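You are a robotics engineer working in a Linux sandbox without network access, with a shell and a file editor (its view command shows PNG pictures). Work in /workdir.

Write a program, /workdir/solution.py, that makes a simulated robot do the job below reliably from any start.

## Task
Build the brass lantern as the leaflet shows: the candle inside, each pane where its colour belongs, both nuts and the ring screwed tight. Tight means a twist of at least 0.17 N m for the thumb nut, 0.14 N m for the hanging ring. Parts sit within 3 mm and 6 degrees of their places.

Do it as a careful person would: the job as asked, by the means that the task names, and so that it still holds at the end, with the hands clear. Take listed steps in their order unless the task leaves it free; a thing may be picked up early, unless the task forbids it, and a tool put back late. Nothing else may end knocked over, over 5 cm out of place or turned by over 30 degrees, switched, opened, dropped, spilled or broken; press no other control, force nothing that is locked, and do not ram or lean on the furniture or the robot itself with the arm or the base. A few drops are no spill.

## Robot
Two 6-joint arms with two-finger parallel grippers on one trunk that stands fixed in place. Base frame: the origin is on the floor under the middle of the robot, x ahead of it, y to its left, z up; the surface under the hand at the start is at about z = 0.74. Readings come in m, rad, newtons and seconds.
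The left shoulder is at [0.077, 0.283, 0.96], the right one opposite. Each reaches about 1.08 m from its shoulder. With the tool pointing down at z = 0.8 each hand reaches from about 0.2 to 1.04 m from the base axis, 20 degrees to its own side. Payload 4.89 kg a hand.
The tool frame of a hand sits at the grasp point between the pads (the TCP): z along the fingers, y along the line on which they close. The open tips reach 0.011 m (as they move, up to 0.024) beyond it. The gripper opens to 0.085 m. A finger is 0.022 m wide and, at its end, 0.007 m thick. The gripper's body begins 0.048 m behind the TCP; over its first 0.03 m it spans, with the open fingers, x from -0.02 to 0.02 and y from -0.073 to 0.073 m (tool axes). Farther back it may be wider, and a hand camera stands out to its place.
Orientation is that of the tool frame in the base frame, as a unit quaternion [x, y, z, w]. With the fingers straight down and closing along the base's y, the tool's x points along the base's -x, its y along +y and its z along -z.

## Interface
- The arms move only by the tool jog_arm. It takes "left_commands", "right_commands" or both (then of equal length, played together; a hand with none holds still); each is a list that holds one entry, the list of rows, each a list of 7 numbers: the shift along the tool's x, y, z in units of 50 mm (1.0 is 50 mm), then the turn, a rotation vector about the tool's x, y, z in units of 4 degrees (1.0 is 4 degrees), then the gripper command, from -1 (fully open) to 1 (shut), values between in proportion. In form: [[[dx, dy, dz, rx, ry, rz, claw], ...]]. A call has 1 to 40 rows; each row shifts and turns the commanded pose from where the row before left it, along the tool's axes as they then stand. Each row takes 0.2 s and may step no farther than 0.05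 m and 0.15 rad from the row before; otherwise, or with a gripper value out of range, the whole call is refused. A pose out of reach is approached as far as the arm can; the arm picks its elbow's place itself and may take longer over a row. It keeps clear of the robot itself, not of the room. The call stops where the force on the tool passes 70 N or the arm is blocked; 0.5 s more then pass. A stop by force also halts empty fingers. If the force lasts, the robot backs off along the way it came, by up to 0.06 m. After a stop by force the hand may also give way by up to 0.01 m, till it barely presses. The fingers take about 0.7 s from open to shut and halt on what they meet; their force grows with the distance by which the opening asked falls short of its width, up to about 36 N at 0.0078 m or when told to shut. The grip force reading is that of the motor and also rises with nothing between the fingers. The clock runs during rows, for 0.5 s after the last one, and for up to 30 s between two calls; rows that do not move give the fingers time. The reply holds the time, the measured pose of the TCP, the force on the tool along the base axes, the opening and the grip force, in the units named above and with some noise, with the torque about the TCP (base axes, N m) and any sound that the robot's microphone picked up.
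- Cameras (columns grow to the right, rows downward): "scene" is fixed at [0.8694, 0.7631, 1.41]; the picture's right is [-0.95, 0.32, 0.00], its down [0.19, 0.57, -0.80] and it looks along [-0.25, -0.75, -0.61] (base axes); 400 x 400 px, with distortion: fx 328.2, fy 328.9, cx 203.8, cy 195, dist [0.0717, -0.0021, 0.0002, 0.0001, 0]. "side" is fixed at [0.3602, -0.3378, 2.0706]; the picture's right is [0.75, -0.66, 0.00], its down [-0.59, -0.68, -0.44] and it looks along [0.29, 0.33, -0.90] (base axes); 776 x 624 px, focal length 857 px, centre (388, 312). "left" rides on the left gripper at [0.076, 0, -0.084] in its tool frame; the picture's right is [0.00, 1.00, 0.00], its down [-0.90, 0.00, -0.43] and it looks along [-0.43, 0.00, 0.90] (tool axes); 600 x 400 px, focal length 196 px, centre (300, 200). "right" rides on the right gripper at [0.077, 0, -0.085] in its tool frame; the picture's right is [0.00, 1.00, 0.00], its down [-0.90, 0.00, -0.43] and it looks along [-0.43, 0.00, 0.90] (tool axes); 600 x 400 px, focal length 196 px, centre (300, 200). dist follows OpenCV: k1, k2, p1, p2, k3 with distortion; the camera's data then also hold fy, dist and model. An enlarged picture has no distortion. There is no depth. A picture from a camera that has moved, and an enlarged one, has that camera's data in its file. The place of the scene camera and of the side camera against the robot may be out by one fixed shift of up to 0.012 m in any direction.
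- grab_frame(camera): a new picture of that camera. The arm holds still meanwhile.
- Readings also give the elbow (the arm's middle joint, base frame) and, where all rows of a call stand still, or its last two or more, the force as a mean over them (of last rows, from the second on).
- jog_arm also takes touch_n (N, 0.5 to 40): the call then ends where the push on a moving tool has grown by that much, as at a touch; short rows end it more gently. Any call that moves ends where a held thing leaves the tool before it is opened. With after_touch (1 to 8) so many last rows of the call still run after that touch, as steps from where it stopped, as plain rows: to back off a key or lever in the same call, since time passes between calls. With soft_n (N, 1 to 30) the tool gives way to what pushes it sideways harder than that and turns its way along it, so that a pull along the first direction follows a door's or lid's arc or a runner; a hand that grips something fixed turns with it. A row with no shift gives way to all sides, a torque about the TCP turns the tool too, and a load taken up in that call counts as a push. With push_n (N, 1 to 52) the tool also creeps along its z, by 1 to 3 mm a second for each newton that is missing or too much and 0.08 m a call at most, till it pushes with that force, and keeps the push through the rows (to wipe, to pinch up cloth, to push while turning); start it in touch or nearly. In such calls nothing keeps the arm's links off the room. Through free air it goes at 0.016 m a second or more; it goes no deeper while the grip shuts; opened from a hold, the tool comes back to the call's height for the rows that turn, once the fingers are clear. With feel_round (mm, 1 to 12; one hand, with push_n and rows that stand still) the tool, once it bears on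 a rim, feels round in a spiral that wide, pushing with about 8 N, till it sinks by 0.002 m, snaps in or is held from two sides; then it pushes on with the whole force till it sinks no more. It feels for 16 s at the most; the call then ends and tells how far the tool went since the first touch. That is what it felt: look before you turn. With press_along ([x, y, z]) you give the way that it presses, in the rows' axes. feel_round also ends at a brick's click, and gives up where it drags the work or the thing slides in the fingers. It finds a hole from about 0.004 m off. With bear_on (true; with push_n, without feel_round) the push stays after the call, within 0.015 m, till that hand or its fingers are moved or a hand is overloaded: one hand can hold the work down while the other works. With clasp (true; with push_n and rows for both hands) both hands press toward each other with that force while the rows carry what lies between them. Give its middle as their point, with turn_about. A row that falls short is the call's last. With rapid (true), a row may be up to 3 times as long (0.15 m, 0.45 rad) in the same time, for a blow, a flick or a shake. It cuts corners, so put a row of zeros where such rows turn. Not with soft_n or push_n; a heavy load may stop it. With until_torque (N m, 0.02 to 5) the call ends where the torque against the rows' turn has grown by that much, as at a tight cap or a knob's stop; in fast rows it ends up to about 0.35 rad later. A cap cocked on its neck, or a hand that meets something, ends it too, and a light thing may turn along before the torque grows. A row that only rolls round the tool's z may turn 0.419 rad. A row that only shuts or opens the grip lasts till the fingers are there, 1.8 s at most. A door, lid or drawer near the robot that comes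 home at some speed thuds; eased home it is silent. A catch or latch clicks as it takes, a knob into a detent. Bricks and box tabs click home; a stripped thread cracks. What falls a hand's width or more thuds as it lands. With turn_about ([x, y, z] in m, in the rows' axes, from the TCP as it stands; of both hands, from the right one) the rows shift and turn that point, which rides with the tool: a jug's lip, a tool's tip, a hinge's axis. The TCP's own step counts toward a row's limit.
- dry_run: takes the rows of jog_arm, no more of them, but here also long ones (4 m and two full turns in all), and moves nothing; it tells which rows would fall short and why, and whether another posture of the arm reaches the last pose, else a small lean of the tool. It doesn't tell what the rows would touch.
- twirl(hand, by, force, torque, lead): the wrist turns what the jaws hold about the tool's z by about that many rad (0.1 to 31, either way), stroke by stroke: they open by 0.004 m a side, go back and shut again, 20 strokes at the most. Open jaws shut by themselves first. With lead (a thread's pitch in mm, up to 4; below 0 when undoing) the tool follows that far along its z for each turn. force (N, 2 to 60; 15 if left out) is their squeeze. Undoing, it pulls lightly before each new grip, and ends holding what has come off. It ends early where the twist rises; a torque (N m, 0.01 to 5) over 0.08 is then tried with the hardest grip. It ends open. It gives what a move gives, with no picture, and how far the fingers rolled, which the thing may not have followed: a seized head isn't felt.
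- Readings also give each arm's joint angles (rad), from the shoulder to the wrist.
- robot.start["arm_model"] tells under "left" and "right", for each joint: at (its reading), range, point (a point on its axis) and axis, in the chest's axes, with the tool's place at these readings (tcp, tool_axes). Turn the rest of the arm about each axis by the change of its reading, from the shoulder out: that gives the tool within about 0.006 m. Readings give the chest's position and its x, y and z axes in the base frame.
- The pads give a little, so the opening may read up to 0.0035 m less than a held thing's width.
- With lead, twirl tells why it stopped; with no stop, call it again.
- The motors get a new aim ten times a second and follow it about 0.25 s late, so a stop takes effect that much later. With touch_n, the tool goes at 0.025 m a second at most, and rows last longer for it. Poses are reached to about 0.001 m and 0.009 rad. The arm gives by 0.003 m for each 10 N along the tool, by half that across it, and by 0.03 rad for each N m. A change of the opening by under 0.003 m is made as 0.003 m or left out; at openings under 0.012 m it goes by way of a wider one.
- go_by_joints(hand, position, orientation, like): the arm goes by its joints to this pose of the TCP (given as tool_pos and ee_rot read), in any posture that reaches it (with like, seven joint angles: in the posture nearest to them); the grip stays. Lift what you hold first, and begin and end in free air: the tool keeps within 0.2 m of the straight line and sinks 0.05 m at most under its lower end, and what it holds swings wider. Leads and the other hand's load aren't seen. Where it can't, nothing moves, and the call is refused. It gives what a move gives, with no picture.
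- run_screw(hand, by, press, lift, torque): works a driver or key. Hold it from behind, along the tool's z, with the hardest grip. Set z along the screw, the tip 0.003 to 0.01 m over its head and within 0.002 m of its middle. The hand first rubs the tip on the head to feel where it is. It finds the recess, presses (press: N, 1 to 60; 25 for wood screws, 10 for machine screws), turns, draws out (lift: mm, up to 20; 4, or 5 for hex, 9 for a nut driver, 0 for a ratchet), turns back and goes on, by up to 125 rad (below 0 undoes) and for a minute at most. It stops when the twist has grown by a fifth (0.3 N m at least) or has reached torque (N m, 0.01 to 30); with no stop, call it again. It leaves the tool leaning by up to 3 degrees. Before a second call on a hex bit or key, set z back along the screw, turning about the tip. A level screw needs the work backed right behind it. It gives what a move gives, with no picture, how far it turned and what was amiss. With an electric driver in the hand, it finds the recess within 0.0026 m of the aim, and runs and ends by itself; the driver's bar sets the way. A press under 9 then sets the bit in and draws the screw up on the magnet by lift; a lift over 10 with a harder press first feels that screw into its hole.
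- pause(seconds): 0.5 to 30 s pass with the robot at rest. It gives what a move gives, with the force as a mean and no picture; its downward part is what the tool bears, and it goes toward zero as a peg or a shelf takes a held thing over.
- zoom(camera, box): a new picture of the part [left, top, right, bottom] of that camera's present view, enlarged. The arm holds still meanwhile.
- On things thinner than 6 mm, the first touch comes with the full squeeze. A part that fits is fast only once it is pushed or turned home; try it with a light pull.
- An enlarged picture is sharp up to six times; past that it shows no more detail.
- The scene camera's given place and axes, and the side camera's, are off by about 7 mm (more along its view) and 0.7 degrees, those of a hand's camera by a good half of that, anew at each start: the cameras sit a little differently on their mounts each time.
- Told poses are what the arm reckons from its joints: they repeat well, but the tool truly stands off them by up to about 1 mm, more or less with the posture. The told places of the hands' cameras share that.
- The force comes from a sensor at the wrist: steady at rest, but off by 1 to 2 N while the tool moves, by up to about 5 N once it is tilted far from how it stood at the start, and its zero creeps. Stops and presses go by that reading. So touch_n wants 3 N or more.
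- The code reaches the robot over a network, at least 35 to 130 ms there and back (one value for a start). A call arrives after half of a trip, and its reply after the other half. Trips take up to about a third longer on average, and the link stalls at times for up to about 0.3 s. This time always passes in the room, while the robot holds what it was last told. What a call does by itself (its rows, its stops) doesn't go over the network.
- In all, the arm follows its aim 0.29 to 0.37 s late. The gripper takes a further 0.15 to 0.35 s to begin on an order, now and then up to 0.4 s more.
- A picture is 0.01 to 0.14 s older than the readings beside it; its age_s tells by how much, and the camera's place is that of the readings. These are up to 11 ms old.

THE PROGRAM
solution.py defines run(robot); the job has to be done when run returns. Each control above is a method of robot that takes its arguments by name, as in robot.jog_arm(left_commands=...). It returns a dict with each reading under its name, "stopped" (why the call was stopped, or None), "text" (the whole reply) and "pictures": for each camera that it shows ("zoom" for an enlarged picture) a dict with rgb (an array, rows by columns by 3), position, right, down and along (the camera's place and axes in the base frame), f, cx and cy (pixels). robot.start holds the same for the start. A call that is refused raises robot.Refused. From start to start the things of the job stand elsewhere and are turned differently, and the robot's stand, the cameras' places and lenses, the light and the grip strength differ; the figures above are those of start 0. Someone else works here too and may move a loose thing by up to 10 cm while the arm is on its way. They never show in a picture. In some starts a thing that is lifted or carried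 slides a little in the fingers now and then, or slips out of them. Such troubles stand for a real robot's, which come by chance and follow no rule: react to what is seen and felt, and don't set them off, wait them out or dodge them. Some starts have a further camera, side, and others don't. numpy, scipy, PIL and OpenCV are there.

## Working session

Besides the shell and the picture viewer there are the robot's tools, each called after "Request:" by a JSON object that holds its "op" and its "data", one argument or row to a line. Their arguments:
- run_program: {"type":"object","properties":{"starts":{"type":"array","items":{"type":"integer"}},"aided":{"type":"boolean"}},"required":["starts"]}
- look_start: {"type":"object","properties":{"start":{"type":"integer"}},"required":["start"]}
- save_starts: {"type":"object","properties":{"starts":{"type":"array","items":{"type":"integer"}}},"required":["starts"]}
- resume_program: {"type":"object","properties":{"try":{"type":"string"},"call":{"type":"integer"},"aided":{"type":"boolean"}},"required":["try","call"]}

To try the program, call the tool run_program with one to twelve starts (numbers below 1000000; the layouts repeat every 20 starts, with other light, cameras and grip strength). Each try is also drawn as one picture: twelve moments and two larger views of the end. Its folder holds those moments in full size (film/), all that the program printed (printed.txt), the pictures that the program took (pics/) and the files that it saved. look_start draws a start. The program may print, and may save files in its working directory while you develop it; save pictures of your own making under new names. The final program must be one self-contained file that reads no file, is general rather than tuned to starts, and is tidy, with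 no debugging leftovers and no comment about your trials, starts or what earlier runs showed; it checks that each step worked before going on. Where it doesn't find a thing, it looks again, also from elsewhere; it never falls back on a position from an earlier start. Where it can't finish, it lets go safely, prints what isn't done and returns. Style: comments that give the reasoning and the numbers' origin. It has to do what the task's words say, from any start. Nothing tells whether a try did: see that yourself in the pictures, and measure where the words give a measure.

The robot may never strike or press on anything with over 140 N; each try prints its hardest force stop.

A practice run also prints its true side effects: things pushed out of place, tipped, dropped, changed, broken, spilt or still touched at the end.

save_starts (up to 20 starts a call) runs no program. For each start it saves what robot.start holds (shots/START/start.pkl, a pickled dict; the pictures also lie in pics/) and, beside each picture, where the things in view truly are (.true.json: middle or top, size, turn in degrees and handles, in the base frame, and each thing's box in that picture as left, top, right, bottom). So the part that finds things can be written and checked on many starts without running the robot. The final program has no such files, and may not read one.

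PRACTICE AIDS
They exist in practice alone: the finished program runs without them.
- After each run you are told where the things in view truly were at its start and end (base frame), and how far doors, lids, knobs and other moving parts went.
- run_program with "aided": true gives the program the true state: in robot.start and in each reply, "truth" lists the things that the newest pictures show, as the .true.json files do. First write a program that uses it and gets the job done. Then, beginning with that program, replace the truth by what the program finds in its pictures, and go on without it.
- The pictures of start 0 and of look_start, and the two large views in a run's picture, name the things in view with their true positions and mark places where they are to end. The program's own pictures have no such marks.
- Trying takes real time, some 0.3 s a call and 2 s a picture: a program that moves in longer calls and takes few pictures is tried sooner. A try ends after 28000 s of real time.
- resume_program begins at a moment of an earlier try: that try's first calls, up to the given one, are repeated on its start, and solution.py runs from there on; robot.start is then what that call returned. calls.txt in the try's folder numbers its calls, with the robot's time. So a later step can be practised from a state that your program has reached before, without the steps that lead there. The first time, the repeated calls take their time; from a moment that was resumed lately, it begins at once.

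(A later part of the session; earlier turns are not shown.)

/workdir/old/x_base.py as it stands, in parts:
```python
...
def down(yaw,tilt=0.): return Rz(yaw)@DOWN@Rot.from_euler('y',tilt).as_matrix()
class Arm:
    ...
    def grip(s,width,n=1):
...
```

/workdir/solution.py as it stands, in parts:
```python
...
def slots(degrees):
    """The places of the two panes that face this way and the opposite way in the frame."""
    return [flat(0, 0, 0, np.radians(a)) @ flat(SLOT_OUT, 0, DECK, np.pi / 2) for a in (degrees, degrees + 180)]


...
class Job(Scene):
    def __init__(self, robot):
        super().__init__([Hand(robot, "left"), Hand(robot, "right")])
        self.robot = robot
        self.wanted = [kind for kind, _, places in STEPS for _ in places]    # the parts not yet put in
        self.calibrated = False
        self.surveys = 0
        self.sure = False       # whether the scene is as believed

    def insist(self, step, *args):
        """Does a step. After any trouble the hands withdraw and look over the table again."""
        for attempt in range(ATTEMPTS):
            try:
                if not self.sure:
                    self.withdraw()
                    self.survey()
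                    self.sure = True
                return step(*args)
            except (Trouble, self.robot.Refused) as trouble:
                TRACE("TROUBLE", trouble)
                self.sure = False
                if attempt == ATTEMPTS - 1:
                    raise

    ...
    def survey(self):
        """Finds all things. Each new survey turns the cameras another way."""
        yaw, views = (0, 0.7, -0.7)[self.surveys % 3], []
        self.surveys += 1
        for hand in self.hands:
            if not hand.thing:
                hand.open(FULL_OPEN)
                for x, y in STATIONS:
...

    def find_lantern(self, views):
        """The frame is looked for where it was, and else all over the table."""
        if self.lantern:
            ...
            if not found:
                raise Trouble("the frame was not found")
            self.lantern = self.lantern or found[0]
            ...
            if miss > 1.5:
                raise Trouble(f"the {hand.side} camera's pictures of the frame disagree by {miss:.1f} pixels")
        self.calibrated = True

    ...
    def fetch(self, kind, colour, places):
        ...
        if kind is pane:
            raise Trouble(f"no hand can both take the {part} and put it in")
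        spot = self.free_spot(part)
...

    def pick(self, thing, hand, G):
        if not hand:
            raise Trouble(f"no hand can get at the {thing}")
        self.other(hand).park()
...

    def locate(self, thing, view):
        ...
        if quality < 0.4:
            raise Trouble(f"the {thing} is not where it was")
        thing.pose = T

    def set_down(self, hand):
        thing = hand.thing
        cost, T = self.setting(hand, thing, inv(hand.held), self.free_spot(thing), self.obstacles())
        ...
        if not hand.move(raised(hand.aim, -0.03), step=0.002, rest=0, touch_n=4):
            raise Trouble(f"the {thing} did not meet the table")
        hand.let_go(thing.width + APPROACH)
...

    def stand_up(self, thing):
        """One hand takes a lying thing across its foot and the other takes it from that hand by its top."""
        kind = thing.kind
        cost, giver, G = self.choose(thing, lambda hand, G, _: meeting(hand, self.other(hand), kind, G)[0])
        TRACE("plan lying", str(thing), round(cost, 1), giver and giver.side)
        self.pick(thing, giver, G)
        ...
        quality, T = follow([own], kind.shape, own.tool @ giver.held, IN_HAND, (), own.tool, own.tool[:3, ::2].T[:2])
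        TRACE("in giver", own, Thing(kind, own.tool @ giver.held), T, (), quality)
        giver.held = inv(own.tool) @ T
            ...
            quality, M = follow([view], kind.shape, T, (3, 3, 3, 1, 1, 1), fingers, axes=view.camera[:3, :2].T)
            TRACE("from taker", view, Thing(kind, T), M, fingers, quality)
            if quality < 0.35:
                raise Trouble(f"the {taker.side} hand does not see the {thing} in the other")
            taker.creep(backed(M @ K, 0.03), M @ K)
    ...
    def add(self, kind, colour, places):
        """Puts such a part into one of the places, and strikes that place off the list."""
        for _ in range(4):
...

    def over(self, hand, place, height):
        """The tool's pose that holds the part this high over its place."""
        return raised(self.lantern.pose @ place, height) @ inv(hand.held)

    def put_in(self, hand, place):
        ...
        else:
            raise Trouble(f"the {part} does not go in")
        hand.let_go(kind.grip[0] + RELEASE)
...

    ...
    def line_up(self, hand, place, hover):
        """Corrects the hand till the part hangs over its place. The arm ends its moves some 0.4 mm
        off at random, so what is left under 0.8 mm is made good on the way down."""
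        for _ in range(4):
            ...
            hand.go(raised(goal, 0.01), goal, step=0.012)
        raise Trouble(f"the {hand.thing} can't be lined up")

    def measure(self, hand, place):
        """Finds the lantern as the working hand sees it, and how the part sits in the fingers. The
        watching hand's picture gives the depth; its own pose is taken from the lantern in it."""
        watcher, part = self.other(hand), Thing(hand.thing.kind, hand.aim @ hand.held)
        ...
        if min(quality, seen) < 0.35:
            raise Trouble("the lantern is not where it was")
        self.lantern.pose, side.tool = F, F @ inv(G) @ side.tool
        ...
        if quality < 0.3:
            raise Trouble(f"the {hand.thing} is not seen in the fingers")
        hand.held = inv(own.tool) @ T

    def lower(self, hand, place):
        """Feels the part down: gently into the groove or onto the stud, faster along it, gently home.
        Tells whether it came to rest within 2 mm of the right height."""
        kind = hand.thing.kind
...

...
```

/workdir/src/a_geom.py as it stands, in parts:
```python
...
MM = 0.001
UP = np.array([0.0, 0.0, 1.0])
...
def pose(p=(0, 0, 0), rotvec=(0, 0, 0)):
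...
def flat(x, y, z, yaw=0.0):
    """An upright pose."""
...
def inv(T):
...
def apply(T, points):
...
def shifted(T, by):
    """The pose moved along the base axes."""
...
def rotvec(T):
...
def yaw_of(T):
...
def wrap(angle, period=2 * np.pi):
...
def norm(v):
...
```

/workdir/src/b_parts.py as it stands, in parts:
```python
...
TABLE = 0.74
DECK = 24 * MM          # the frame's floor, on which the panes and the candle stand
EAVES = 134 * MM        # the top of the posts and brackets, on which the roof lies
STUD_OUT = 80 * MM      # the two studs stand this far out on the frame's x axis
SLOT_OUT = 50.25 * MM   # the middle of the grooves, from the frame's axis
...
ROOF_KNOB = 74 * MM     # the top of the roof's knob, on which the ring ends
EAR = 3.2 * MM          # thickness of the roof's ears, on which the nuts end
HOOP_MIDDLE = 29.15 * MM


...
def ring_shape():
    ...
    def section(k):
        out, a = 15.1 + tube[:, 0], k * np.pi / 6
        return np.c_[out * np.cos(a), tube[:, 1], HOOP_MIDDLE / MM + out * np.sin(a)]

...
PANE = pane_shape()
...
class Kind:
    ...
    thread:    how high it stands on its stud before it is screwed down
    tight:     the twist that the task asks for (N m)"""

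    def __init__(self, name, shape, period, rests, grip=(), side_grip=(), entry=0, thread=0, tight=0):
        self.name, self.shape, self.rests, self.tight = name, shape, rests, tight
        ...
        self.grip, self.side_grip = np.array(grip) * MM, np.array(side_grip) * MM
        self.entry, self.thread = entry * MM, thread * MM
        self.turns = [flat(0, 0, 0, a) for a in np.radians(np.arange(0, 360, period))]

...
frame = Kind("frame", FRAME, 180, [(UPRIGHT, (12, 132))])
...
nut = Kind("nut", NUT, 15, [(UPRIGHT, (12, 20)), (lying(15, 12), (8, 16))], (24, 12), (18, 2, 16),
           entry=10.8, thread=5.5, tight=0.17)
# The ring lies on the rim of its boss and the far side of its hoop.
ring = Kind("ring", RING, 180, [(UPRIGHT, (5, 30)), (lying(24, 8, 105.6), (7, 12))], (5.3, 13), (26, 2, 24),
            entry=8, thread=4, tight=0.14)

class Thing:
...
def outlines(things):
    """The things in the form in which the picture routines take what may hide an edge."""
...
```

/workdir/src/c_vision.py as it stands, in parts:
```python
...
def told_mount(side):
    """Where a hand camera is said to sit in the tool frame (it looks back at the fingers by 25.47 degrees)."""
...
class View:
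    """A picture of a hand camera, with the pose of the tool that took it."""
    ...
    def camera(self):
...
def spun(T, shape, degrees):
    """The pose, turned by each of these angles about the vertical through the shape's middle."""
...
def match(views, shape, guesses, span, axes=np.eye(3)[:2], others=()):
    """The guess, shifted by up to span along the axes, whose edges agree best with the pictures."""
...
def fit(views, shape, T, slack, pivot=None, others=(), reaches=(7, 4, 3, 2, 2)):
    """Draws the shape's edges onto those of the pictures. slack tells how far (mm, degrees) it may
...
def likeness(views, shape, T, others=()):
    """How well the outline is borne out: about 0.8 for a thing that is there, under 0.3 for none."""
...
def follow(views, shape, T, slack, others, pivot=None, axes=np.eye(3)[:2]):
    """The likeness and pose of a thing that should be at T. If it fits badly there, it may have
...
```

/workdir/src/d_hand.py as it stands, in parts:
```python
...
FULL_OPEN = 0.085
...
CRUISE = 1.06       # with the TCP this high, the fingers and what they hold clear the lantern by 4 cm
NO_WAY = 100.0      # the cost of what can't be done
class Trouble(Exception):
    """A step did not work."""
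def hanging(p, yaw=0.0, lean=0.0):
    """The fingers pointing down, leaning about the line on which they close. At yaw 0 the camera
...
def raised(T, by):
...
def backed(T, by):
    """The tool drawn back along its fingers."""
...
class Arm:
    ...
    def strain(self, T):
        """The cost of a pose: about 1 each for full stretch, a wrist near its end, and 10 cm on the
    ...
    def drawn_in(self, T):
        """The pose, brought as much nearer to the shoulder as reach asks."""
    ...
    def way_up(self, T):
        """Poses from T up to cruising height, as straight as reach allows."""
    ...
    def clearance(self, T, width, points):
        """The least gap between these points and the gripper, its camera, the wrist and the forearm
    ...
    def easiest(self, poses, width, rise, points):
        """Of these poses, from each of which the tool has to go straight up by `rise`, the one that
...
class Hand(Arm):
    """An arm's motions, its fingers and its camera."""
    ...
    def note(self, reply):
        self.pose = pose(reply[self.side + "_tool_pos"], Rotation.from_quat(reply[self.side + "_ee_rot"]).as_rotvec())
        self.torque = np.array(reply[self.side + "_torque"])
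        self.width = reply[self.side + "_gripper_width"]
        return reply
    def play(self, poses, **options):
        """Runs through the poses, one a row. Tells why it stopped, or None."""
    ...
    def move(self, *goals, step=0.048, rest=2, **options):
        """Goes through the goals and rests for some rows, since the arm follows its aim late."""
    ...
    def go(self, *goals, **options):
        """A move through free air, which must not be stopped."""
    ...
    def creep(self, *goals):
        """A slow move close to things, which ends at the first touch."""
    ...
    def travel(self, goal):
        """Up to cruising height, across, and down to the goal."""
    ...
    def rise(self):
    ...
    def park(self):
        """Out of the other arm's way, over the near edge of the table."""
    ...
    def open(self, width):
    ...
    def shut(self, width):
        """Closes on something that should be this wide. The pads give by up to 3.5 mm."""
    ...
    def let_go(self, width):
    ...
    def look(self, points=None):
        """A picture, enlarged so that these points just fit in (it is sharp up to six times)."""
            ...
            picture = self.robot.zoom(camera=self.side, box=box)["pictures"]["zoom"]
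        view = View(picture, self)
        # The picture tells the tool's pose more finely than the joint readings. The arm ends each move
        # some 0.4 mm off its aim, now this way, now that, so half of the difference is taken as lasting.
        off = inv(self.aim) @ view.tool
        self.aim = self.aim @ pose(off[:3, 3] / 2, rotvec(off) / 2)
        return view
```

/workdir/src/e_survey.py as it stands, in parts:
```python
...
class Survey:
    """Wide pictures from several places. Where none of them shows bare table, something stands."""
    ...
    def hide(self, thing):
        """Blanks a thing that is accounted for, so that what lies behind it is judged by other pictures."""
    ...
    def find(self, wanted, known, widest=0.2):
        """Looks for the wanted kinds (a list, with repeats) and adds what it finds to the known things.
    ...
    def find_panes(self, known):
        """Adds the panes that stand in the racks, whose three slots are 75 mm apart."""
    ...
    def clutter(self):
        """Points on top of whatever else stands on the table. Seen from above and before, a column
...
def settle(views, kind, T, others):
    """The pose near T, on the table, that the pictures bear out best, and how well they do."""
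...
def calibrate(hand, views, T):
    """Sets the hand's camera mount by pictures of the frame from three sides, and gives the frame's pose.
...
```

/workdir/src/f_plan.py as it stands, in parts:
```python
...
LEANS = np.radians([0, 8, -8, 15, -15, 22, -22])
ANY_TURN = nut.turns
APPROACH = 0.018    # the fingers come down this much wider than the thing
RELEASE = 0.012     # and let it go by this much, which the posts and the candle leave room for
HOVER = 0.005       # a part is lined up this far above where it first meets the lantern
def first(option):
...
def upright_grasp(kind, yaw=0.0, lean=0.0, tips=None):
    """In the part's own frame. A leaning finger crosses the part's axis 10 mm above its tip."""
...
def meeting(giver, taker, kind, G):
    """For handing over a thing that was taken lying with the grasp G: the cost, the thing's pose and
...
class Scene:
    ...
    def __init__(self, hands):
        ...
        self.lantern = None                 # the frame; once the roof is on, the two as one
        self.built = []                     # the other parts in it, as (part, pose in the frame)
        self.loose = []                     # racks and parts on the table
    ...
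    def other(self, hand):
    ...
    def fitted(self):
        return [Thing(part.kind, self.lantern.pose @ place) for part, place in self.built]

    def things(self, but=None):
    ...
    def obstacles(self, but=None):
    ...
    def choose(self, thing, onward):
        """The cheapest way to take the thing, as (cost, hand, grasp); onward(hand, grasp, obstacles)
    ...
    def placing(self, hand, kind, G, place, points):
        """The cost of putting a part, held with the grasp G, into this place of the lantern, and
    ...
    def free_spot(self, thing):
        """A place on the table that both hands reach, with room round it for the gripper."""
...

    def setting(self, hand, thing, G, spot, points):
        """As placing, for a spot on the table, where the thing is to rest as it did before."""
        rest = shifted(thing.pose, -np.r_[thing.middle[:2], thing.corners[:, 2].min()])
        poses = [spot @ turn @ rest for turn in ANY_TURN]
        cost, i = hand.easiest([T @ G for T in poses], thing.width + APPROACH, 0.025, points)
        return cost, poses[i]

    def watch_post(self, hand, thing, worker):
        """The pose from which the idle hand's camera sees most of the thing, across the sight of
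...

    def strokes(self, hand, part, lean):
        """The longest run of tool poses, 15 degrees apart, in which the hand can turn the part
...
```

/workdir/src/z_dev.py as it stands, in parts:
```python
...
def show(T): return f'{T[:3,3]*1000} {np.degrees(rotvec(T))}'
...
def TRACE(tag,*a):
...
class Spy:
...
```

```bash
cd /workdir; cp -r src old/src_run012; python3 - <<'E'
import re
def sub(f,a,b,n=1):
    s=open(f).read(); assert s.count(a)>=1,(f,a); 
    if n==1: assert s.count(a)==1,(f,a,s.count(a))
    open(f,'w').write(s.replace(a,b))
# ---- hand
sub('src/d_hand.py','''        view = View(picture, self)
        # The picture tells the tool's pose more finely than the joint readings. The arm ends each move
        # some 0.4 mm off its aim, now this way, now that, so half of the difference is taken as lasting.
        off = inv(self.aim) @ view.tool
        self.aim = self.aim @ pose(off[:3, 3] / 2, rotvec(off) / 2)
        return view
''','''        view = View(picture, self)
        self.trim(view.tool)
        return view

    def trim(self, measured):
        """Keeps the aim true to where the free tool comes to rest. The arm ends each move some 0.4 mm
        off, now this way, now that, so half of the difference is taken as lasting."""
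        off = inv(self.aim) @ measured
        self.aim = self.aim @ pose(off[:3, 3] / 2, rotvec(off) / 2)

    def twist(self):
        """The torque on the tool about the vertical. One reading is 0.03 N m uncertain, so four are taken."""
        return np.mean([self.robot.pause(seconds=0.5)[self.side + "_torque"][2] for _ in range(4)])
''')
sub('src/d_hand.py','''        self.torque = np.array(reply[self.side + "_torque"])
''','')
# ---- plan
sub('src/f_plan.py','''        return [Thing(part.kind, self.lantern.pose @ place) for part, place in self.built]
''','''        """The parts in the lantern, at the poses that follow from the lantern's."""
        for part, place in self.built.items():
            part.pose = self.lantern.pose @ place
        return list(self.built)
''')
sub('src/f_plan.py','''        self.built = []                     # the other parts in it, as (part, pose in the frame)''','''        self.built = {}                     # the other parts in it, each with its pose in the frame''')
s=open('src/f_plan.py').read()
s=s[:s.index('    def strokes(self')]+'''    def turning(self, part):
        """The best way to screw a part down in clockwise strokes: the hand, its grasp, the pose that
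        this grasp would fit at the start of a stroke, and the stroke's angle."""
        kind, points, options = part.kind, self.obstacles(but=part), []
        starts = [part.pose @ inv(turn) for turn in ANY_TURN]
        for hand, lean in product(self.hands, LEANS[:5]):
            G = upright_grasp(kind, 0, lean, kind.grip[1] + kind.thread)
            good = [hand.strain(T @ G) < NO_WAY and hand.clearance(T @ G, kind.clear, points) > 0.002 for T in starts]
            rows = [(good[i:] + good[:i] + [False]).index(False) - 1 for i in range(len(good))]
            i, stroke = int(np.argmax(rows)), max(rows) * ROW
            # A stroke must get past the turn after which the fingers fit the part again.
            if stroke > max(kind.period, 1.0):
                middle = starts[i] @ flat(0, 0, 0, -stroke / 2) @ G
                options.append((abs(lean) / 0.2 + hand.strain(middle) - stroke, hand, G, starts[i], stroke))
        if not options:
            raise Trouble(f"no hand can turn the {part}")
        return min(options, key=first)[1:]
'''
s=s.replace('''ANY_TURN = nut.turns
''','''ROW = np.radians(15)
ANY_TURN = [flat(0, 0, 0, i * ROW) for i in range(24)]
''')
open('src/f_plan.py','w').write(s)
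# ---- parts
sub('src/b_parts.py','''    tight:     the twist that the task asks for (N m)"""

    def __init__(self, name, shape, period, rests, grip=(), side_grip=(), entry=0, thread=0, tight=0):''','''    clear:     the opening at which the fingers can turn round it
    tight:     the twist that the task asks for (N m)"""

    def __init__(self, name, shape, period, rests, grip=(), side_grip=(), entry=0, thread=0, clear=0, tight=0):''')
sub('src/b_parts.py','self.entry, self.thread = entry * MM, thread * MM','self.entry, self.thread, self.clear = entry * MM, thread * MM, clear * MM')
sub('src/b_parts.py','thread=5.5, tight','thread=5.5, clear=36, tight')
sub('src/b_parts.py','thread=4, tight','thread=4, clear=46, tight')
sub('src/b_parts.py','HOOP_MIDDLE = 29.15 * MM\n','')
sub('src/b_parts.py','HOOP_MIDDLE / MM + out','29.15 + out')
E
cat > src/g_job.py <<'E'


# ---------------------------------------------------------------- the job

def slots(degrees):
    """The places of the two panes that face this way and the opposite way in the frame."""
    return [flat(0, 0, 0, np.radians(a)) @ flat(SLOT_OUT, 0, DECK, np.pi / 2) for a in (degrees, degrees + 180)]


# The leaflet's steps. Its view from above shows like colours opposite each other, and going
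# anticlockwise from either stud: red, green, blue.
STEPS = [(candle, None, [flat(0, 0, DECK)]),
         (pane, "red", slots(30)),
         (pane, "green", slots(90)),
         (pane, "blue", slots(150)),
         (roof, None, [flat(0, 0, EAVES)]),
         (nut, None, [flat(x, 0, EAVES + EAR) for x in (STUD_OUT, -STUD_OUT)]),
         (ring, None, [flat(0, 0, EAVES + ROOF_KNOB)])]
STATIONS = [(0.60, 0.45), (0.82, 0.45), (0.78, 0.12), (0.60, 0.12)]     # each hand's half of the table
ATTEMPTS = 5
IN_HAND = (3, 1, 3, 1, 3, 1)    # between flat pads a part can slide two ways and turn about one
PITCH = 1 * MM                  # of the M6 studs
SPARE_TWIST = 0.11              # N m over what is asked: four times the error of a measured twist


class Job(Scene):
    def __init__(self, robot):
        super().__init__([Hand(robot, "left"), Hand(robot, "right")])
        self.robot = robot
        self.wanted = [Thing(kind, None, colour) for kind, colour, places in STEPS for _ in places]
        self.calibrated = False
        self.surveys = 0
        self.sure = False       # whether the scene is as believed
        self.lowered = None     # the part last lowered into a place, and that place, till it is seen there
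        self.slack = None       # a part that sits on its stud but is not yet tight

    def build(self):
        for kind, colour, places in STEPS:
            places = list(places)
            while places:
                self.insist(self.add, kind, colour, places)
                if self.slack:
                    self.insist(self.screw)
        for hand in self.hands:
            hand.park()

    def insist(self, step, *args):
        """Does a step. After any trouble the hands withdraw and look over the table again."""
        for attempt in range(ATTEMPTS):
            try:
                if not self.sure:
                    self.withdraw(keep=(pane,))
                    self.survey()
                    self.sure = True
                return step(*args)
            except (Trouble, self.robot.Refused) as trouble:
                TRACE("TROUBLE", trouble)
                self.sure = False
                if attempt == ATTEMPTS - 1:
                    raise

    def withdraw(self, keep=()):
        """Gets both hands clear and puts back what they hold, except for upright things of the kinds to keep."""
        for hand in self.hands:
            if not hand.thing and hand.aim[2, 3] < CRUISE - 0.01:
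                hand.open(hand.width + RELEASE)
            hand.move(*hand.way_up(hand.aim), step=0.015)
        for hand in self.hands:
            hand.park()
        for hand in self.hands:
            if hand.thing and not (hand.thing.kind in keep and hand.thing.upright):
                self.set_down(hand)
                hand.park()

    # ---- finding the things

    def survey(self):
        """Finds all things. Each new survey turns the cameras another way."""
        yaw, views = (0, 0.7, -0.7)[self.surveys % 3], []
        self.surveys += 1
        for hand in self.hands:
            if not hand.thing:
                hand.open(FULL_OPEN)
                for x, y in STATIONS:
                    hand.travel(hand.drawn_in(hanging((x, hand.sign * y + 0.05, CRUISE), yaw)))
                    views.append(hand.look())
                hand.park()
        TRACE("survey", views)
        self.find_lantern(views)
        if any(hand.thing for hand in self.hands):
            return
        survey, known, kinds = Survey(views), [self.lantern, *self.fitted()], [t.kind for t in self.wanted]
        for thing in known:
            survey.hide(thing)
        count = len(known)
        # Large things first, as they hide small ones. Nothing small is wider than 66 mm.
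        survey.find([kind for kind in kinds if kind is roof], known)
        survey.find([rack, rack], known)
        if pane in kinds:
            survey.find_panes(known)
        standing = sum(thing.kind is pane for thing in known[count:])
        survey.find([kind for kind in kinds if kind in (candle, nut, ring)]
                    + [pane] * (kinds.count(pane) - standing), known, widest=0.066)
        self.loose, self.clutter, self.inland = known[count:], survey.clutter(), survey.inland
        TRACE("found", self, views)

    def find_lantern(self, views):
        """The frame is looked for where it was, and else all over the table."""
        if self.lantern:
            quality, T = settle(views, self.lantern.kind, self.lantern.pose, outlines(self.fitted()))
            TRACE("lantern", quality, show(inv(self.lantern.pose) @ T))
        if not self.lantern or quality < 0.45:
            found = []
            Survey(views).find([self.lantern.kind if self.lantern else frame], found)
            if not found:
                raise Trouble("the frame was not found")
            self.lantern = self.lantern or found[0]
            T = min((found[0].pose @ turn for turn in frame.turns), key=lambda T: norm(T - self.lantern.pose))
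        self.lantern.pose = T
        for hand in [] if self.calibrated else self.hands[::-1]:
            views = []
            for yaw in np.radians([-80, 0, 80]):
                # The fingertips stay 8 cm over the studs.
                (hand.go if views else hand.travel)(hand.drawn_in(hanging((*T[:2, 3], 0.98), yaw)))
                views.append(hand.look(self.lantern.corners))
            hand.park()
            miss, self.lantern.pose = calibrate(hand, views, self.lantern.pose)
            TRACE("calibrated", hand.side, miss, show(inv(told_mount(hand.side)) @ hand.mount))
            if miss > 1.5:
                raise Trouble(f"the {hand.side} camera's pictures of the frame disagree by {miss:.1f} pixels")
        self.calibrated = True

    def locate(self, thing, hand, tool):
        """Corrects a thing's pose by a close picture, taken with the tool at the given pose."""
        self.other(hand).park()
        hand.travel(hand.drawn_in(tool))
        view, others = hand.look(thing.corners), outlines(self.things(but=thing))
        if thing.kind is pane and thing.upright:
            # It may lean in its slot by 3 degrees; the fingers will straighten it about its foot.
            quality, T = follow([view], PANE, thing.pose, (3, 3, 0, 2, 0, 3), others, thing.pose)
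            TRACE("locate", view, thing, T, others, quality)
            T = flat(*T[:3, 3], yaw_of(T))
        else:
            quality, T = settle([view], thing.kind, thing.pose, others)
            TRACE("locate", view, thing, T, others, quality)
        if quality < 0.4:
            raise Trouble(f"the {thing} is not where it was")
        thing.pose = T

    # ---- taking a part

    def fetch(self, parts, places):
        """Takes one of these alike parts with a hand that can put it in, and moves its place to the head
        of the list. Where that can't be done yet, it stands the part up or moves it to a better spot."""
        kind = parts[0].kind
        if not parts[0].upright:
            return self.stand_up(parts[0])
        ways = {(part, i): self.choose(part, lambda hand, G, points: self.placing(hand, kind, G, place, points)[0])
                for part in parts if part.upright for i, place in enumerate(places)}
        # Of two alike parts, each gets the place that leaves the best way for the other.
        pairs = min(([pair for pair in zip(parts, order) if pair in ways] for order in permutations(range(len(places)))),
                    key=lambda pairs: sum(ways[pair][0] for pair in pairs))
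        part, i = min(pairs, key=lambda pair: ways[pair][0])
        cost, hand, G = ways[part, i]
        TRACE("plan", str(part), i, round(cost, 1), hand and hand.side)
        if hand:
            places.insert(0, places.pop(i))
            if kind is roof:
                # The roof will hide the frame from this hand's camera, so it looks first, from the same pose.
                _, place = self.placing(hand, kind, G, places[0], self.obstacles(but=part))
                self.locate(self.lantern, hand, raised(self.lantern.pose @ place @ G, kind.entry + HOVER))
            return self.pick(part, hand, G)
        if kind is pane:
            raise Trouble(f"no hand can both take the {part} and put it in")
        spot = self.free_spot(part)
        _, hand, G = self.choose(part, lambda hand, G, points: self.setting(hand, kind, G, spot, points)[0])
        self.pick(part, hand, G)
        _, part.pose = self.setting(hand, kind, G, spot, self.obstacles())
        self.set_down(hand)

    def pick(self, thing, hand, G):
        if not hand:
            raise Trouble(f"no hand can get at the {thing}")
        hand.open(thing.width + APPROACH)
        self.locate(thing, hand, raised(thing.pose @ G, 0.055))
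        hand.creep(raised(thing.pose @ G, 0.025), thing.pose @ G)
        hand.shut(thing.width)
        self.loose.remove(thing)
        hand.thing, hand.held = thing, inv(G)
        # Slowly at first: what slips then falls back where it stood.
        hand.go(raised(hand.aim, 0.025), step=0.008, rest=0)
        hand.rise()

    def set_down(self, hand):
        """A held thing's pose tells where it is to be set down; unless changed, that is where it came from."""
        thing = hand.thing
        hand.travel(raised(thing.pose @ inv(hand.held), 0.025))
        if not hand.move(raised(hand.aim, -0.035), step=0.002, rest=0, touch_n=4):
            raise Trouble(f"the {thing} did not meet the table")
        hand.let_go(thing.width + APPROACH)
        self.loose.append(thing)
        hand.rise()

    def stand_up(self, thing):
        """One hand takes a lying thing across its foot and the other takes it from that hand by its top."""
        kind, spot = thing.kind, self.free_spot(thing)

        def onward(hand, G, points):
            cost, _, K = meeting(hand, self.other(hand), kind, G)
            return cost + self.setting(self.other(hand), kind, K, spot, points)[0]

        cost, giver, G = self.choose(thing, onward)
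        TRACE("plan lying", str(thing), round(cost, 1), giver and giver.side)
        self.pick(thing, giver, G)
        taker = self.other(giver)
        _, T, K = meeting(giver, taker, kind, G)
        giver.travel(T @ G)
        own = giver.look(apply(T, kind.shape.corners))
        quality, T = follow([own], kind.shape, own.tool @ giver.held, IN_HAND, (), own.tool, own.tool[:3, ::2].T[:2])
        TRACE("in giver", own, Thing(kind, own.tool @ giver.held), T, (), quality)
        giver.held = inv(own.tool) @ T
        taker.open(kind.grip[0] + APPROACH)
        taker.travel(backed(T @ K, 0.12))
        try:
            taker.go(backed(T @ K, 0.05))
            view, fingers = taker.look(apply(T, kind.shape.corners)), [(own.gripper, own.tool)]
            quality, M = follow([view], kind.shape, T, (3, 3, 3, 1, 1, 1), fingers, axes=view.camera[:3, :2].T)
            TRACE("from taker", view, Thing(kind, T), M, fingers, quality)
            if quality < 0.35:
                raise Trouble(f"the {taker.side} hand does not see the {thing} in the other")
            taker.creep(backed(M @ K, 0.03), M @ K)
            taker.shut(kind.grip[0])
        except Trouble:
            taker.open(kind.grip[0] + APPROACH)
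            taker.go(backed(taker.aim, 0.08), step=0.02)
            raise
        giver.let_go(thing.width + APPROACH)
        _, thing.pose = self.setting(taker, kind, K, spot, self.obstacles())
        taker.thing, taker.held = thing, inv(K)
        giver.go(backed(giver.aim, 0.07), step=0.02, rest=0)
        giver.park()
        if kind is not pane:
            self.set_down(taker)

    # ---- putting it in

    def add(self, kind, colour, places):
        """Puts such a part into one of the places, and strikes that place off the list."""
        name = Thing(kind, None, colour)
        for _ in range(4):
            if any(hand.thing for hand in self.hands):
                break
            parts = [t for t in self.loose if str(t) == str(name)][:len(places)]
            if len(parts) < len(places) and self.lowered:
                # What is neither on the table nor in a hand may be in its place after all.
                if any(self.sits(hand, *self.lowered, kind.thread) for hand in self.hands):
                    return self.record(places)
            if not parts:
                raise Trouble(f"no {name} was found")
            self.fetch(parts, places)
        for hand in self.hands:
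            for i, place in enumerate(places if hand.thing else []):
                cost, place = self.placing(hand, kind, inv(hand.held), place, self.obstacles())
                if cost < NO_WAY:
                    places.insert(0, places.pop(i))
                    self.put_in(hand, place)
                    return self.record(places)
        raise Trouble(f"the {name} can't be brought to its place")

    def record(self, places):
        """Notes that the part last lowered is in the first of the places."""
        (part, place), self.lowered = self.lowered, None
        del places[0], self.wanted[0]
        if part.kind is roof:
            self.lantern.kind = roofed_frame
        else:
            self.built[part] = place
        self.slack = part if part.kind.thread else None

    def over(self, hand, place, height):
        """The tool's pose that holds the part this high over its place."""
        return raised(self.lantern.pose @ place, height) @ inv(hand.held)

    def height(self, hand, place):
        return (hand.pose @ hand.held - self.lantern.pose @ place)[2, 3]

    def put_in(self, hand, place):
        part, watcher = hand.thing, self.other(hand)
        kind, hover = part.kind, part.kind.entry + HOVER
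        # Fast till the part is 15 mm over the lantern's top; the second hand comes only after the first.
        clear = self.lantern.corners[:, 2].max() + 0.015 - (TABLE + place[2, 3])
        hand.travel(hand.drawn_in(self.over(hand, place, clear)))
        goal = self.over(hand, place, hover)
        watcher.open(FULL_OPEN)
        watcher.travel(self.watch_post(watcher, Thing(kind, goal @ hand.held), goal))
        self.lowered = (part, place)
        hand.creep(raised(goal, 0.01), goal)
        for _ in range(3):
            self.line_up(hand, place, hover)
            if self.lower(hand, place):
                break
            hand.go(raised(hand.aim, hover - self.height(hand, place)), step=0.01)
        else:
            raise Trouble(f"the {part} does not go in")
        hand.let_go(kind.grip[0] + RELEASE)
        hand.rise()
        if not self.seen(watcher, part, place, kind.thread):
            raise Trouble(f"the {part} is not seen in its place")

    def line_up(self, hand, place, hover):
        """Corrects the hand till the part hangs over its place. The arm ends its moves some 0.4 mm
        off at random, so what is left under 0.8 mm is made good on the way down."""
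        for _ in range(4):
            self.measure(hand)
            goal = self.over(hand, place, hover)
            miss = inv(goal @ hand.held) @ hand.aim @ hand.held
            TRACE("miss", show(miss))
            if norm(miss[:2, 3]) < 0.0008 and norm(rotvec(miss)) < 0.012 and miss[2, 3] > -0.003:
                return
            hand.go(raised(goal, 0.01), goal, step=0.012)
        raise Trouble(f"the {hand.thing} can't be lined up")

    def measure(self, hand):
        """Finds the lantern as the working hand sees it, and how the part sits in the fingers. The
        watching hand's picture gives the depth."""
        kind, T = hand.thing.kind, hand.aim @ hand.held
        corners = apply(T, kind.shape.corners)
        around = T[:3, 3] + 0.04 * np.array([[1, 1, 0], [1, -1, 0], [-1, 1, 0], [-1, -1, 0], [0, 0, -1]])
        own = hand.look(np.vstack([corners, around]))
        T, fingers = own.tool @ hand.held, [(own.gripper, own.tool)]
        hiding = outlines(self.fitted()) + [(kind.shape, T)] + fingers
        if kind is not roof:
            quality, F = follow([own], self.lantern.kind.shape, self.lantern.pose, (2, 2, 0, 0, 0, 1), hiding)
            TRACE("own", own, self.lantern, F, hiding, quality)
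            if quality < 0.35:
                raise Trouble("the lantern is not where it was")
            self.lantern.pose = F
        side = self.watch(self.other(hand), corners, hiding)
        hiding = outlines([self.lantern, *self.fitted()]) + fingers
        quality, M = follow([own, side], kind.shape, T, IN_HAND, hiding, own.tool, own.tool[:3, ::2].T[:2])
        TRACE("held", [own, side], Thing(kind, T), M, hiding, quality)
        if quality < 0.3:
            raise Trouble(f"the {hand.thing} is not seen in the fingers")
        hand.held = inv(own.tool) @ M

    def watch(self, watcher, points, hiding):
        """A picture of the lantern and these points. The two arms disagree by a millimetre or two,
        so the camera's pose is taken from the lantern in it."""
        view = watcher.look(np.vstack([points, self.lantern.corners]))
        quality, F = follow([view], self.lantern.kind.shape, self.lantern.pose, (1, 1, 1, 0.1, 0.1, 0.2), hiding)
        TRACE("side", view, self.lantern, F, hiding, quality)
        if quality < 0.35:
            raise Trouble("the lantern is not where it was")
        view.tool = self.lantern.pose @ inv(F) @ view.tool
        return view

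    def lower(self, hand, place):
        """Feels the part down: gently into the groove or onto the stud, faster along it, gently home.
        Tells whether it came to rest within 2 mm of the right height."""
        kind = hand.thing.kind
        hand.go(self.over(hand, place, kind.entry + HOVER - 0.001), rest=0)
        stages = [(kind.entry - 0.005, 0.002, 5), (0.008, 0.005, 8)] if kind is pane else []
        for height, step, touch in stages + [(kind.thread - 0.005, 0.002, 5)]:
            if hand.move(self.over(hand, place, height), step=step, rest=0, touch_n=touch):
                break
        TRACE("touch", round(self.height(hand, place) / MM, 1))
        if self.height(hand, place) > kind.thread + 0.002:
            # A chamfer guides it in, but only under a push that makes the arm give sideways.
            hand.move(raised(hand.aim, kind.thread - 0.005 - self.height(hand, place)), step=0.002, rest=0, touch_n=10)
            TRACE("pushed", round(self.height(hand, place) / MM, 1))
        return abs(self.height(hand, place) - kind.thread) < 0.002

    def seen(self, watcher, part, place, height):
        """Whether the watching hand's picture shows the part within 2.5 mm of this height over its place."""
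        shape, others = part.kind.shape, [t for t in self.things(but=part) if t is not self.lantern]
        T = raised(self.lantern.pose @ place, height)
        view = self.watch(watcher, apply(T, shape.corners), outlines(others) + [(shape, T)])
        quality, M = follow([view], shape, T, (0.3, 0.3, 3, 0, 0, 0), outlines(self.things(but=part)), axes=[UP])
        TRACE("seen", view, Thing(part.kind, T), M, outlines(self.things(but=part)), quality)
        return quality > 0.3 and abs((M - T)[2, 3]) < 0.0025

    def sits(self, watcher, part, place, height):
        """As seen, for a hand that has yet to go and look."""
        worker = self.other(watcher)
        worker.park()
        watcher.open(FULL_OPEN)
        watcher.travel(self.watch_post(watcher, Thing(part.kind, self.lantern.pose @ place), worker.aim))
        return self.seen(watcher, part, place, height)

    # ---- screwing

    def screw(self):
        """Screws the slack part tight, and checks that it has gone all the way down."""
        part = self.slack
        kind = part.kind
        hand, G, start, stroke = self.turning(part)
        hand.open(kind.clear)
        start = inv(self.lantern.pose) @ start
        self.find_turn(hand, raised(self.lantern.pose @ start @ flat(0, 0, 0, -stroke / 2) @ G, 0.05))
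        self.tighten(hand, G, self.lantern.pose @ start, stroke)
        hand.open(kind.clear)
        self.find_turn(hand, raised(hand.aim, 0.05))
        if not any(self.sits(watcher, part, self.built[part], 0) for watcher in (self.other(hand), hand)):
            raise Trouble(f"the {part} is tight but not seen down on its seat")
        self.slack = None

    def find_turn(self, hand, tool):
        """Finds the lantern afresh, as turning may shift it, and the way that the slack part faces."""
        part = self.slack
        view = self.locate(self.lantern, hand, tool)
        if not part.kind.round:
            others, shape = outlines(self.things(but=part)), part.kind.shape
            guesses = [raised(T, h) for T in spun(part.pose, shape, range(0, 180, 6)) for h in (0, part.kind.thread)]
            T = fit([view], shape, match([view], shape, guesses, 0.002, others=others), (1, 1, 3, 0, 0, 5), others=others)
            TRACE("turn", view, part, T, others, likeness([view], shape, T, others))
            if likeness([view], shape, T, others) < 0.3:
                raise Trouble(f"the {part} is not seen on its stud")
            self.built[part] = self.built[part] @ flat(0, 0, 0, yaw_of(inv(part.pose) @ T))
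            self.fitted()

    def tighten(self, hand, G, start, stroke):
        """Fast strokes till the part meets its seat, then small steps till the measured twist is enough.
        The twist grows by some 0.6 N m for each radian."""
        part = self.slack
        kind = part.kind

        def turn(a, b, sink, **options):
            """From angle a to b of the stroke; the fingers bear down by `sink`, so that the thread catches."""
            angles = np.linspace(a, b, int(abs(b - a) / ROW - 0.01) + 2)[1:]
            return hand.play([raised(start @ flat(0, 0, 0, -c) @ G, -sink) for c in angles], **options)

        angle = yaw_of(inv(part.pose) @ start) % kind.period
        tool = start @ flat(0, 0, 0, -angle) @ G
        hand.go(raised(tool, 0.05))
        hand.creep(tool)
        zero = hand.twist()
        left, careful = 2 * np.pi * (kind.thread / PITCH + 4), 2
        hand.shut(kind.grip[0])
        while left > 0:
            before = angle
            if careful:
                angle = min(angle + 0.07, stroke)
                stopped = turn(before, angle, 0.0007)
                twist = hand.twist() - zero
                TRACE("twist", round(twist, 3), round(left, 2))
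                if twist > kind.tight + SPARE_TWIST:
                    OVERDO(hand, turn, angle, stroke, zero)  #DEV
                    return
                careful -= twist < 0.05
            else:
                stopped = turn(before, stroke, 0.0007, until_torque=0.1)
                angle = np.pi + wrap(yaw_of(start) - yaw_of(hand.aim @ inv(G)) - np.pi + 0.2) - 0.2
                if stopped and "torque" in stopped:
                    stopped, careful = None, 5
            left -= max(angle - before, 0.02)
            if angle > stroke - 0.02 and not stopped:
                hand.open(kind.clear)
                hand.trim(hand.pose)
                stopped = turn(angle, angle % kind.period, 0)
                angle %= kind.period
                hand.shut(kind.grip[0])
            if stopped:
                raise Trouble(f"the {hand.side} hand was stopped: {stopped}")
        raise Trouble(f"the {part} turns without getting tight")


def run(robot):
    robot = Spy(robot)  #DEV
    job = Job(robot)
    try:
        job.build()
    except (Trouble, robot.Refused) as trouble:
        undone = [f"screw the {job.slack} tight"] * bool(job.slack) + [f"put in the {part}" for part in job.wanted]
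        print(f"Stopped, because {trouble}. Not done: {'; '.join(undone) or 'park the hands'}.")
        try:
            job.withdraw()
        except (Trouble, robot.Refused) as trouble:
            print(f"The hands are not clear, because {trouble}.")
    else:
        print("The lantern is built.")
E
python3 - <<'E'
def sub(f,a,b):
    s=open(f).read(); assert s.count(a)==1,(f,a,s.count(a))
    open(f,'w').write(s.replace(a,b))
sub('/workdir/src/g_job.py','''        """Corrects a thing's pose by a close picture, taken with the tool at the given pose."""''','''        """Corrects a thing's pose by a close picture from the given pose of the tool, and gives the picture."""''')
sub('/workdir/src/g_job.py','''        thing.pose = T

    # ---- taking''','''        thing.pose = T
        return view

    # ---- taking''')
sub('/workdir/src/f_plan.py','''    def setting(self, hand, thing, G, spot, points):
        """As placing, for a spot on the table, where the thing is to rest as it did before."""
        rest = shifted(thing.pose, -np.r_[thing.middle[:2], thing.corners[:, 2].min()])
        poses = [spot @ turn @ rest for turn in ANY_TURN]
        cost, i = hand.easiest([T @ G for T in poses], thing.width + APPROACH, 0.025, points)
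''','''    def setting(self, hand, kind, G, spot, points):
        """As placing, for standing it on a spot on the table."""
        poses = [spot @ turn for turn in ANY_TURN]
        cost, i = hand.easiest([T @ G for T in poses], kind.grip[0] + APPROACH, 0.025, points)
''')
E
cat /tmp/p.py; cat /tmp/p2.py | head -40
```

```text
exec(open('/workdir/tools/lib.py').read())
import sys
K={k.name:k for k in(frame,rack,roof,candle,pane,nut,ring)}
class H(Arm):
    def __init__(s,side): super().__init__(side); s.mount=told_mount(side)
def slot(d): return flat(0,0,0,np.radians(d))@flat(SLOT_OUT,0,DECK,np.pi/2)
STEPS=[(candle,None,[flat(0,0,DECK)])]+[(pane,c,[slot(a),slot(a+180)]) for c,a in(('red',30),('green',90),('blue',150))]+[(roof,None,[flat(0,0,EAVES)]),(nut,None,[flat(x,0,EAVES+EAR) for x in(STUD_OUT,-STUD_OUT)]),(ring,None,[flat(0,0,EAVES+ROOF_KNOB)])]
def lean(T): return np.degrees(np.arcsin(T[2,0]))
def simulate(s,disturb=None):
    things,cl,inland=pickle.load(open(f'/tmp/world{s}.pkl','rb'))
    sc=Scene([H('left'),H('right')]); T=[Thing(K[n],U,c) for n,U,c in things]; sc.lantern=T[0]; sc.loose=T[1:]; sc.clutter=cl; sc.inland=inland
    out=[]; t0=time.time()
    for kind,colour,places in STEPS:
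        places=list(places); n=0
        while places:
            n+=1
            if n>6: out.append('LOOP'); break
            parts=[t for t in sc.loose if t.kind is kind and t.colour==colour]
            ly=[t for t in parts if not t.upright]
            if ly:
                t=ly[0]; c,h,G=sc.choose(t,lambda h,G,p:meeting(h,sc.other(h),kind,G)[0])
                if h is None: out.append('NOLYING'); break
                _,M,Kk=meeting(h,sc.other(h),kind,G); out.append(f'lying {h.side[0]}{c:.1f}/{lean(t.pose@G):.0f},{np.degrees(np.arcsin((t.pose@G)[2,1])):.0f} gap{h.clearance(t.pose@G,t.width+APPROACH,sc.obstacles(t))*1000:.0f}')
                c,t.pose=sc.setting(sc.other(h),kind,Kk,sc.free_spot(t),sc.obstacles(t)); out.append(f'set{c:.1f}{t.pose[:2,3]}'); continue
            tab={(i,j):sc.choose(t,lambda h,G,p:sc.placing(h,kind,G,P,p)[0]) for i,t in enumerate(parts) for j,P in enumerate(places)}
            pairs=min((list(zip(range(len(parts)),o)) for o in permutations(range(len(places)))),key=lambda ps:sum(tab[p][0] for p in ps))
            i,j=min(pairs,key=lambda p:tab[p][0]); c,h,G=tab[i,j]; t=parts[i]
            if h is None:
                if kind is pane: out.append('NOPANE'); break
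                spot=sc.free_spot(t); c,h,G=sc.choose(t,lambda h,G,p:sc.setting(h,kind,G,spot,p)[0])
                if h is None: out.append('NOMOVE'); break
                t.pose=sc.setting(h,kind,G,spot,sc.obstacles(t))[1]; out.append(f'move {kind.name}{c:.1f}'); continue
            sc.loose.remove(t); _,P=sc.placing(h,kind,G,places.pop(j),sc.obstacles())
            U=raised(sc.lantern.pose@P,kind.entry+HOVER); w=sc.watch_post(sc.other(h),Thing(kind,U),U@G)
            out.append(f'{kind.name[0]}:{h.side[0]}{c:.1f}'+(f'/{lean(G):.0f}' if abs(lean(G))>1 else '')+f'w{abs(np.degrees(np.arctan2(-w[1,2],-w[0,2]))):.0f}')
            if kind.thread:
                part=Thing(kind,sc.lantern.pose@P)
                out.append('['+' '.join(f'{hh.side[0]}'+','.join(str(len(sc.strokes(hh,part,l)[0])) for l in LEANS[:1 if len(sc.strokes(hh,part,0)[0])>12 else 5]) for hh in sc.hands)+']')
            if kind is roof: sc.lantern.kind=roofed_frame
            else: sc.built.append((t,P))
    print(s,' '.join(out),f'{time.time()-t0:.0f}s',flush=True)
for s in map(int,sys.argv[1:]): simulate(s)
src=open('/tmp/p.py').read().split('for s in map')[0]; exec(src)
def world(s):
    things,cl,inland=pickle.load(open(f'/tmp/world{s}.pkl','rb'))
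    sc=Scene([H('left'),H('right')]); T=[Thing(K[n],U,c) for n,U,c in things]; sc.lantern=T[0]; sc.loose=T[1:]; sc.clutter=cl; sc.inland=inland; return sc
if __name__=='__main__':
  sc=world(28)
  for t in sc.loose:
    if t.colour=='red':
        print('pane',t.pose[:2,3])
        for h in sc.hands:
          for c,G in grasps(t):
            print(h.side,round(lean(G)),'take',[(round(h.posture(t.pose@tn@G)[1]*1000),round(h.posture(t.pose@tn@G)[2],1)) for tn in pane.turns],'place',[[(round(h.posture(raised(sc.lantern.pose@slot(a)@tn@G,.125))[1]*1000),round(h.posture(sc.lantern.pose@slot(a)@tn@G)[2],1)) for tn in pane.turns] for a in(30,210)])
  for s in (28,32):
    sc=world(s); t=[t for t in sc.loose if t.kind is ring][0]
    for stage in(0,1):
      if stage:
        sc.loose=[x for x in sc.loose if x.kind in(rack,ring)]; sc.lantern.kind=roofed_frame; sc.built=[(Thing(nut,None),flat(x,0,EAVES+EAR)) for x in(.08,-.08)]
      for h in sc.hands:
        print(s,stage,h.side,[(round(lean(t.pose@G)),round(h.posture(t.pose@G)[1]*1000),round(h.clearance(t.pose@G,.05,sc.obstacles(t))*1000) if h.posture(t.pose@G)[1]<.81 else None,round(meeting(h,sc.other(h),ring,G)[0],1)) for c,G in grasps(t)])
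```

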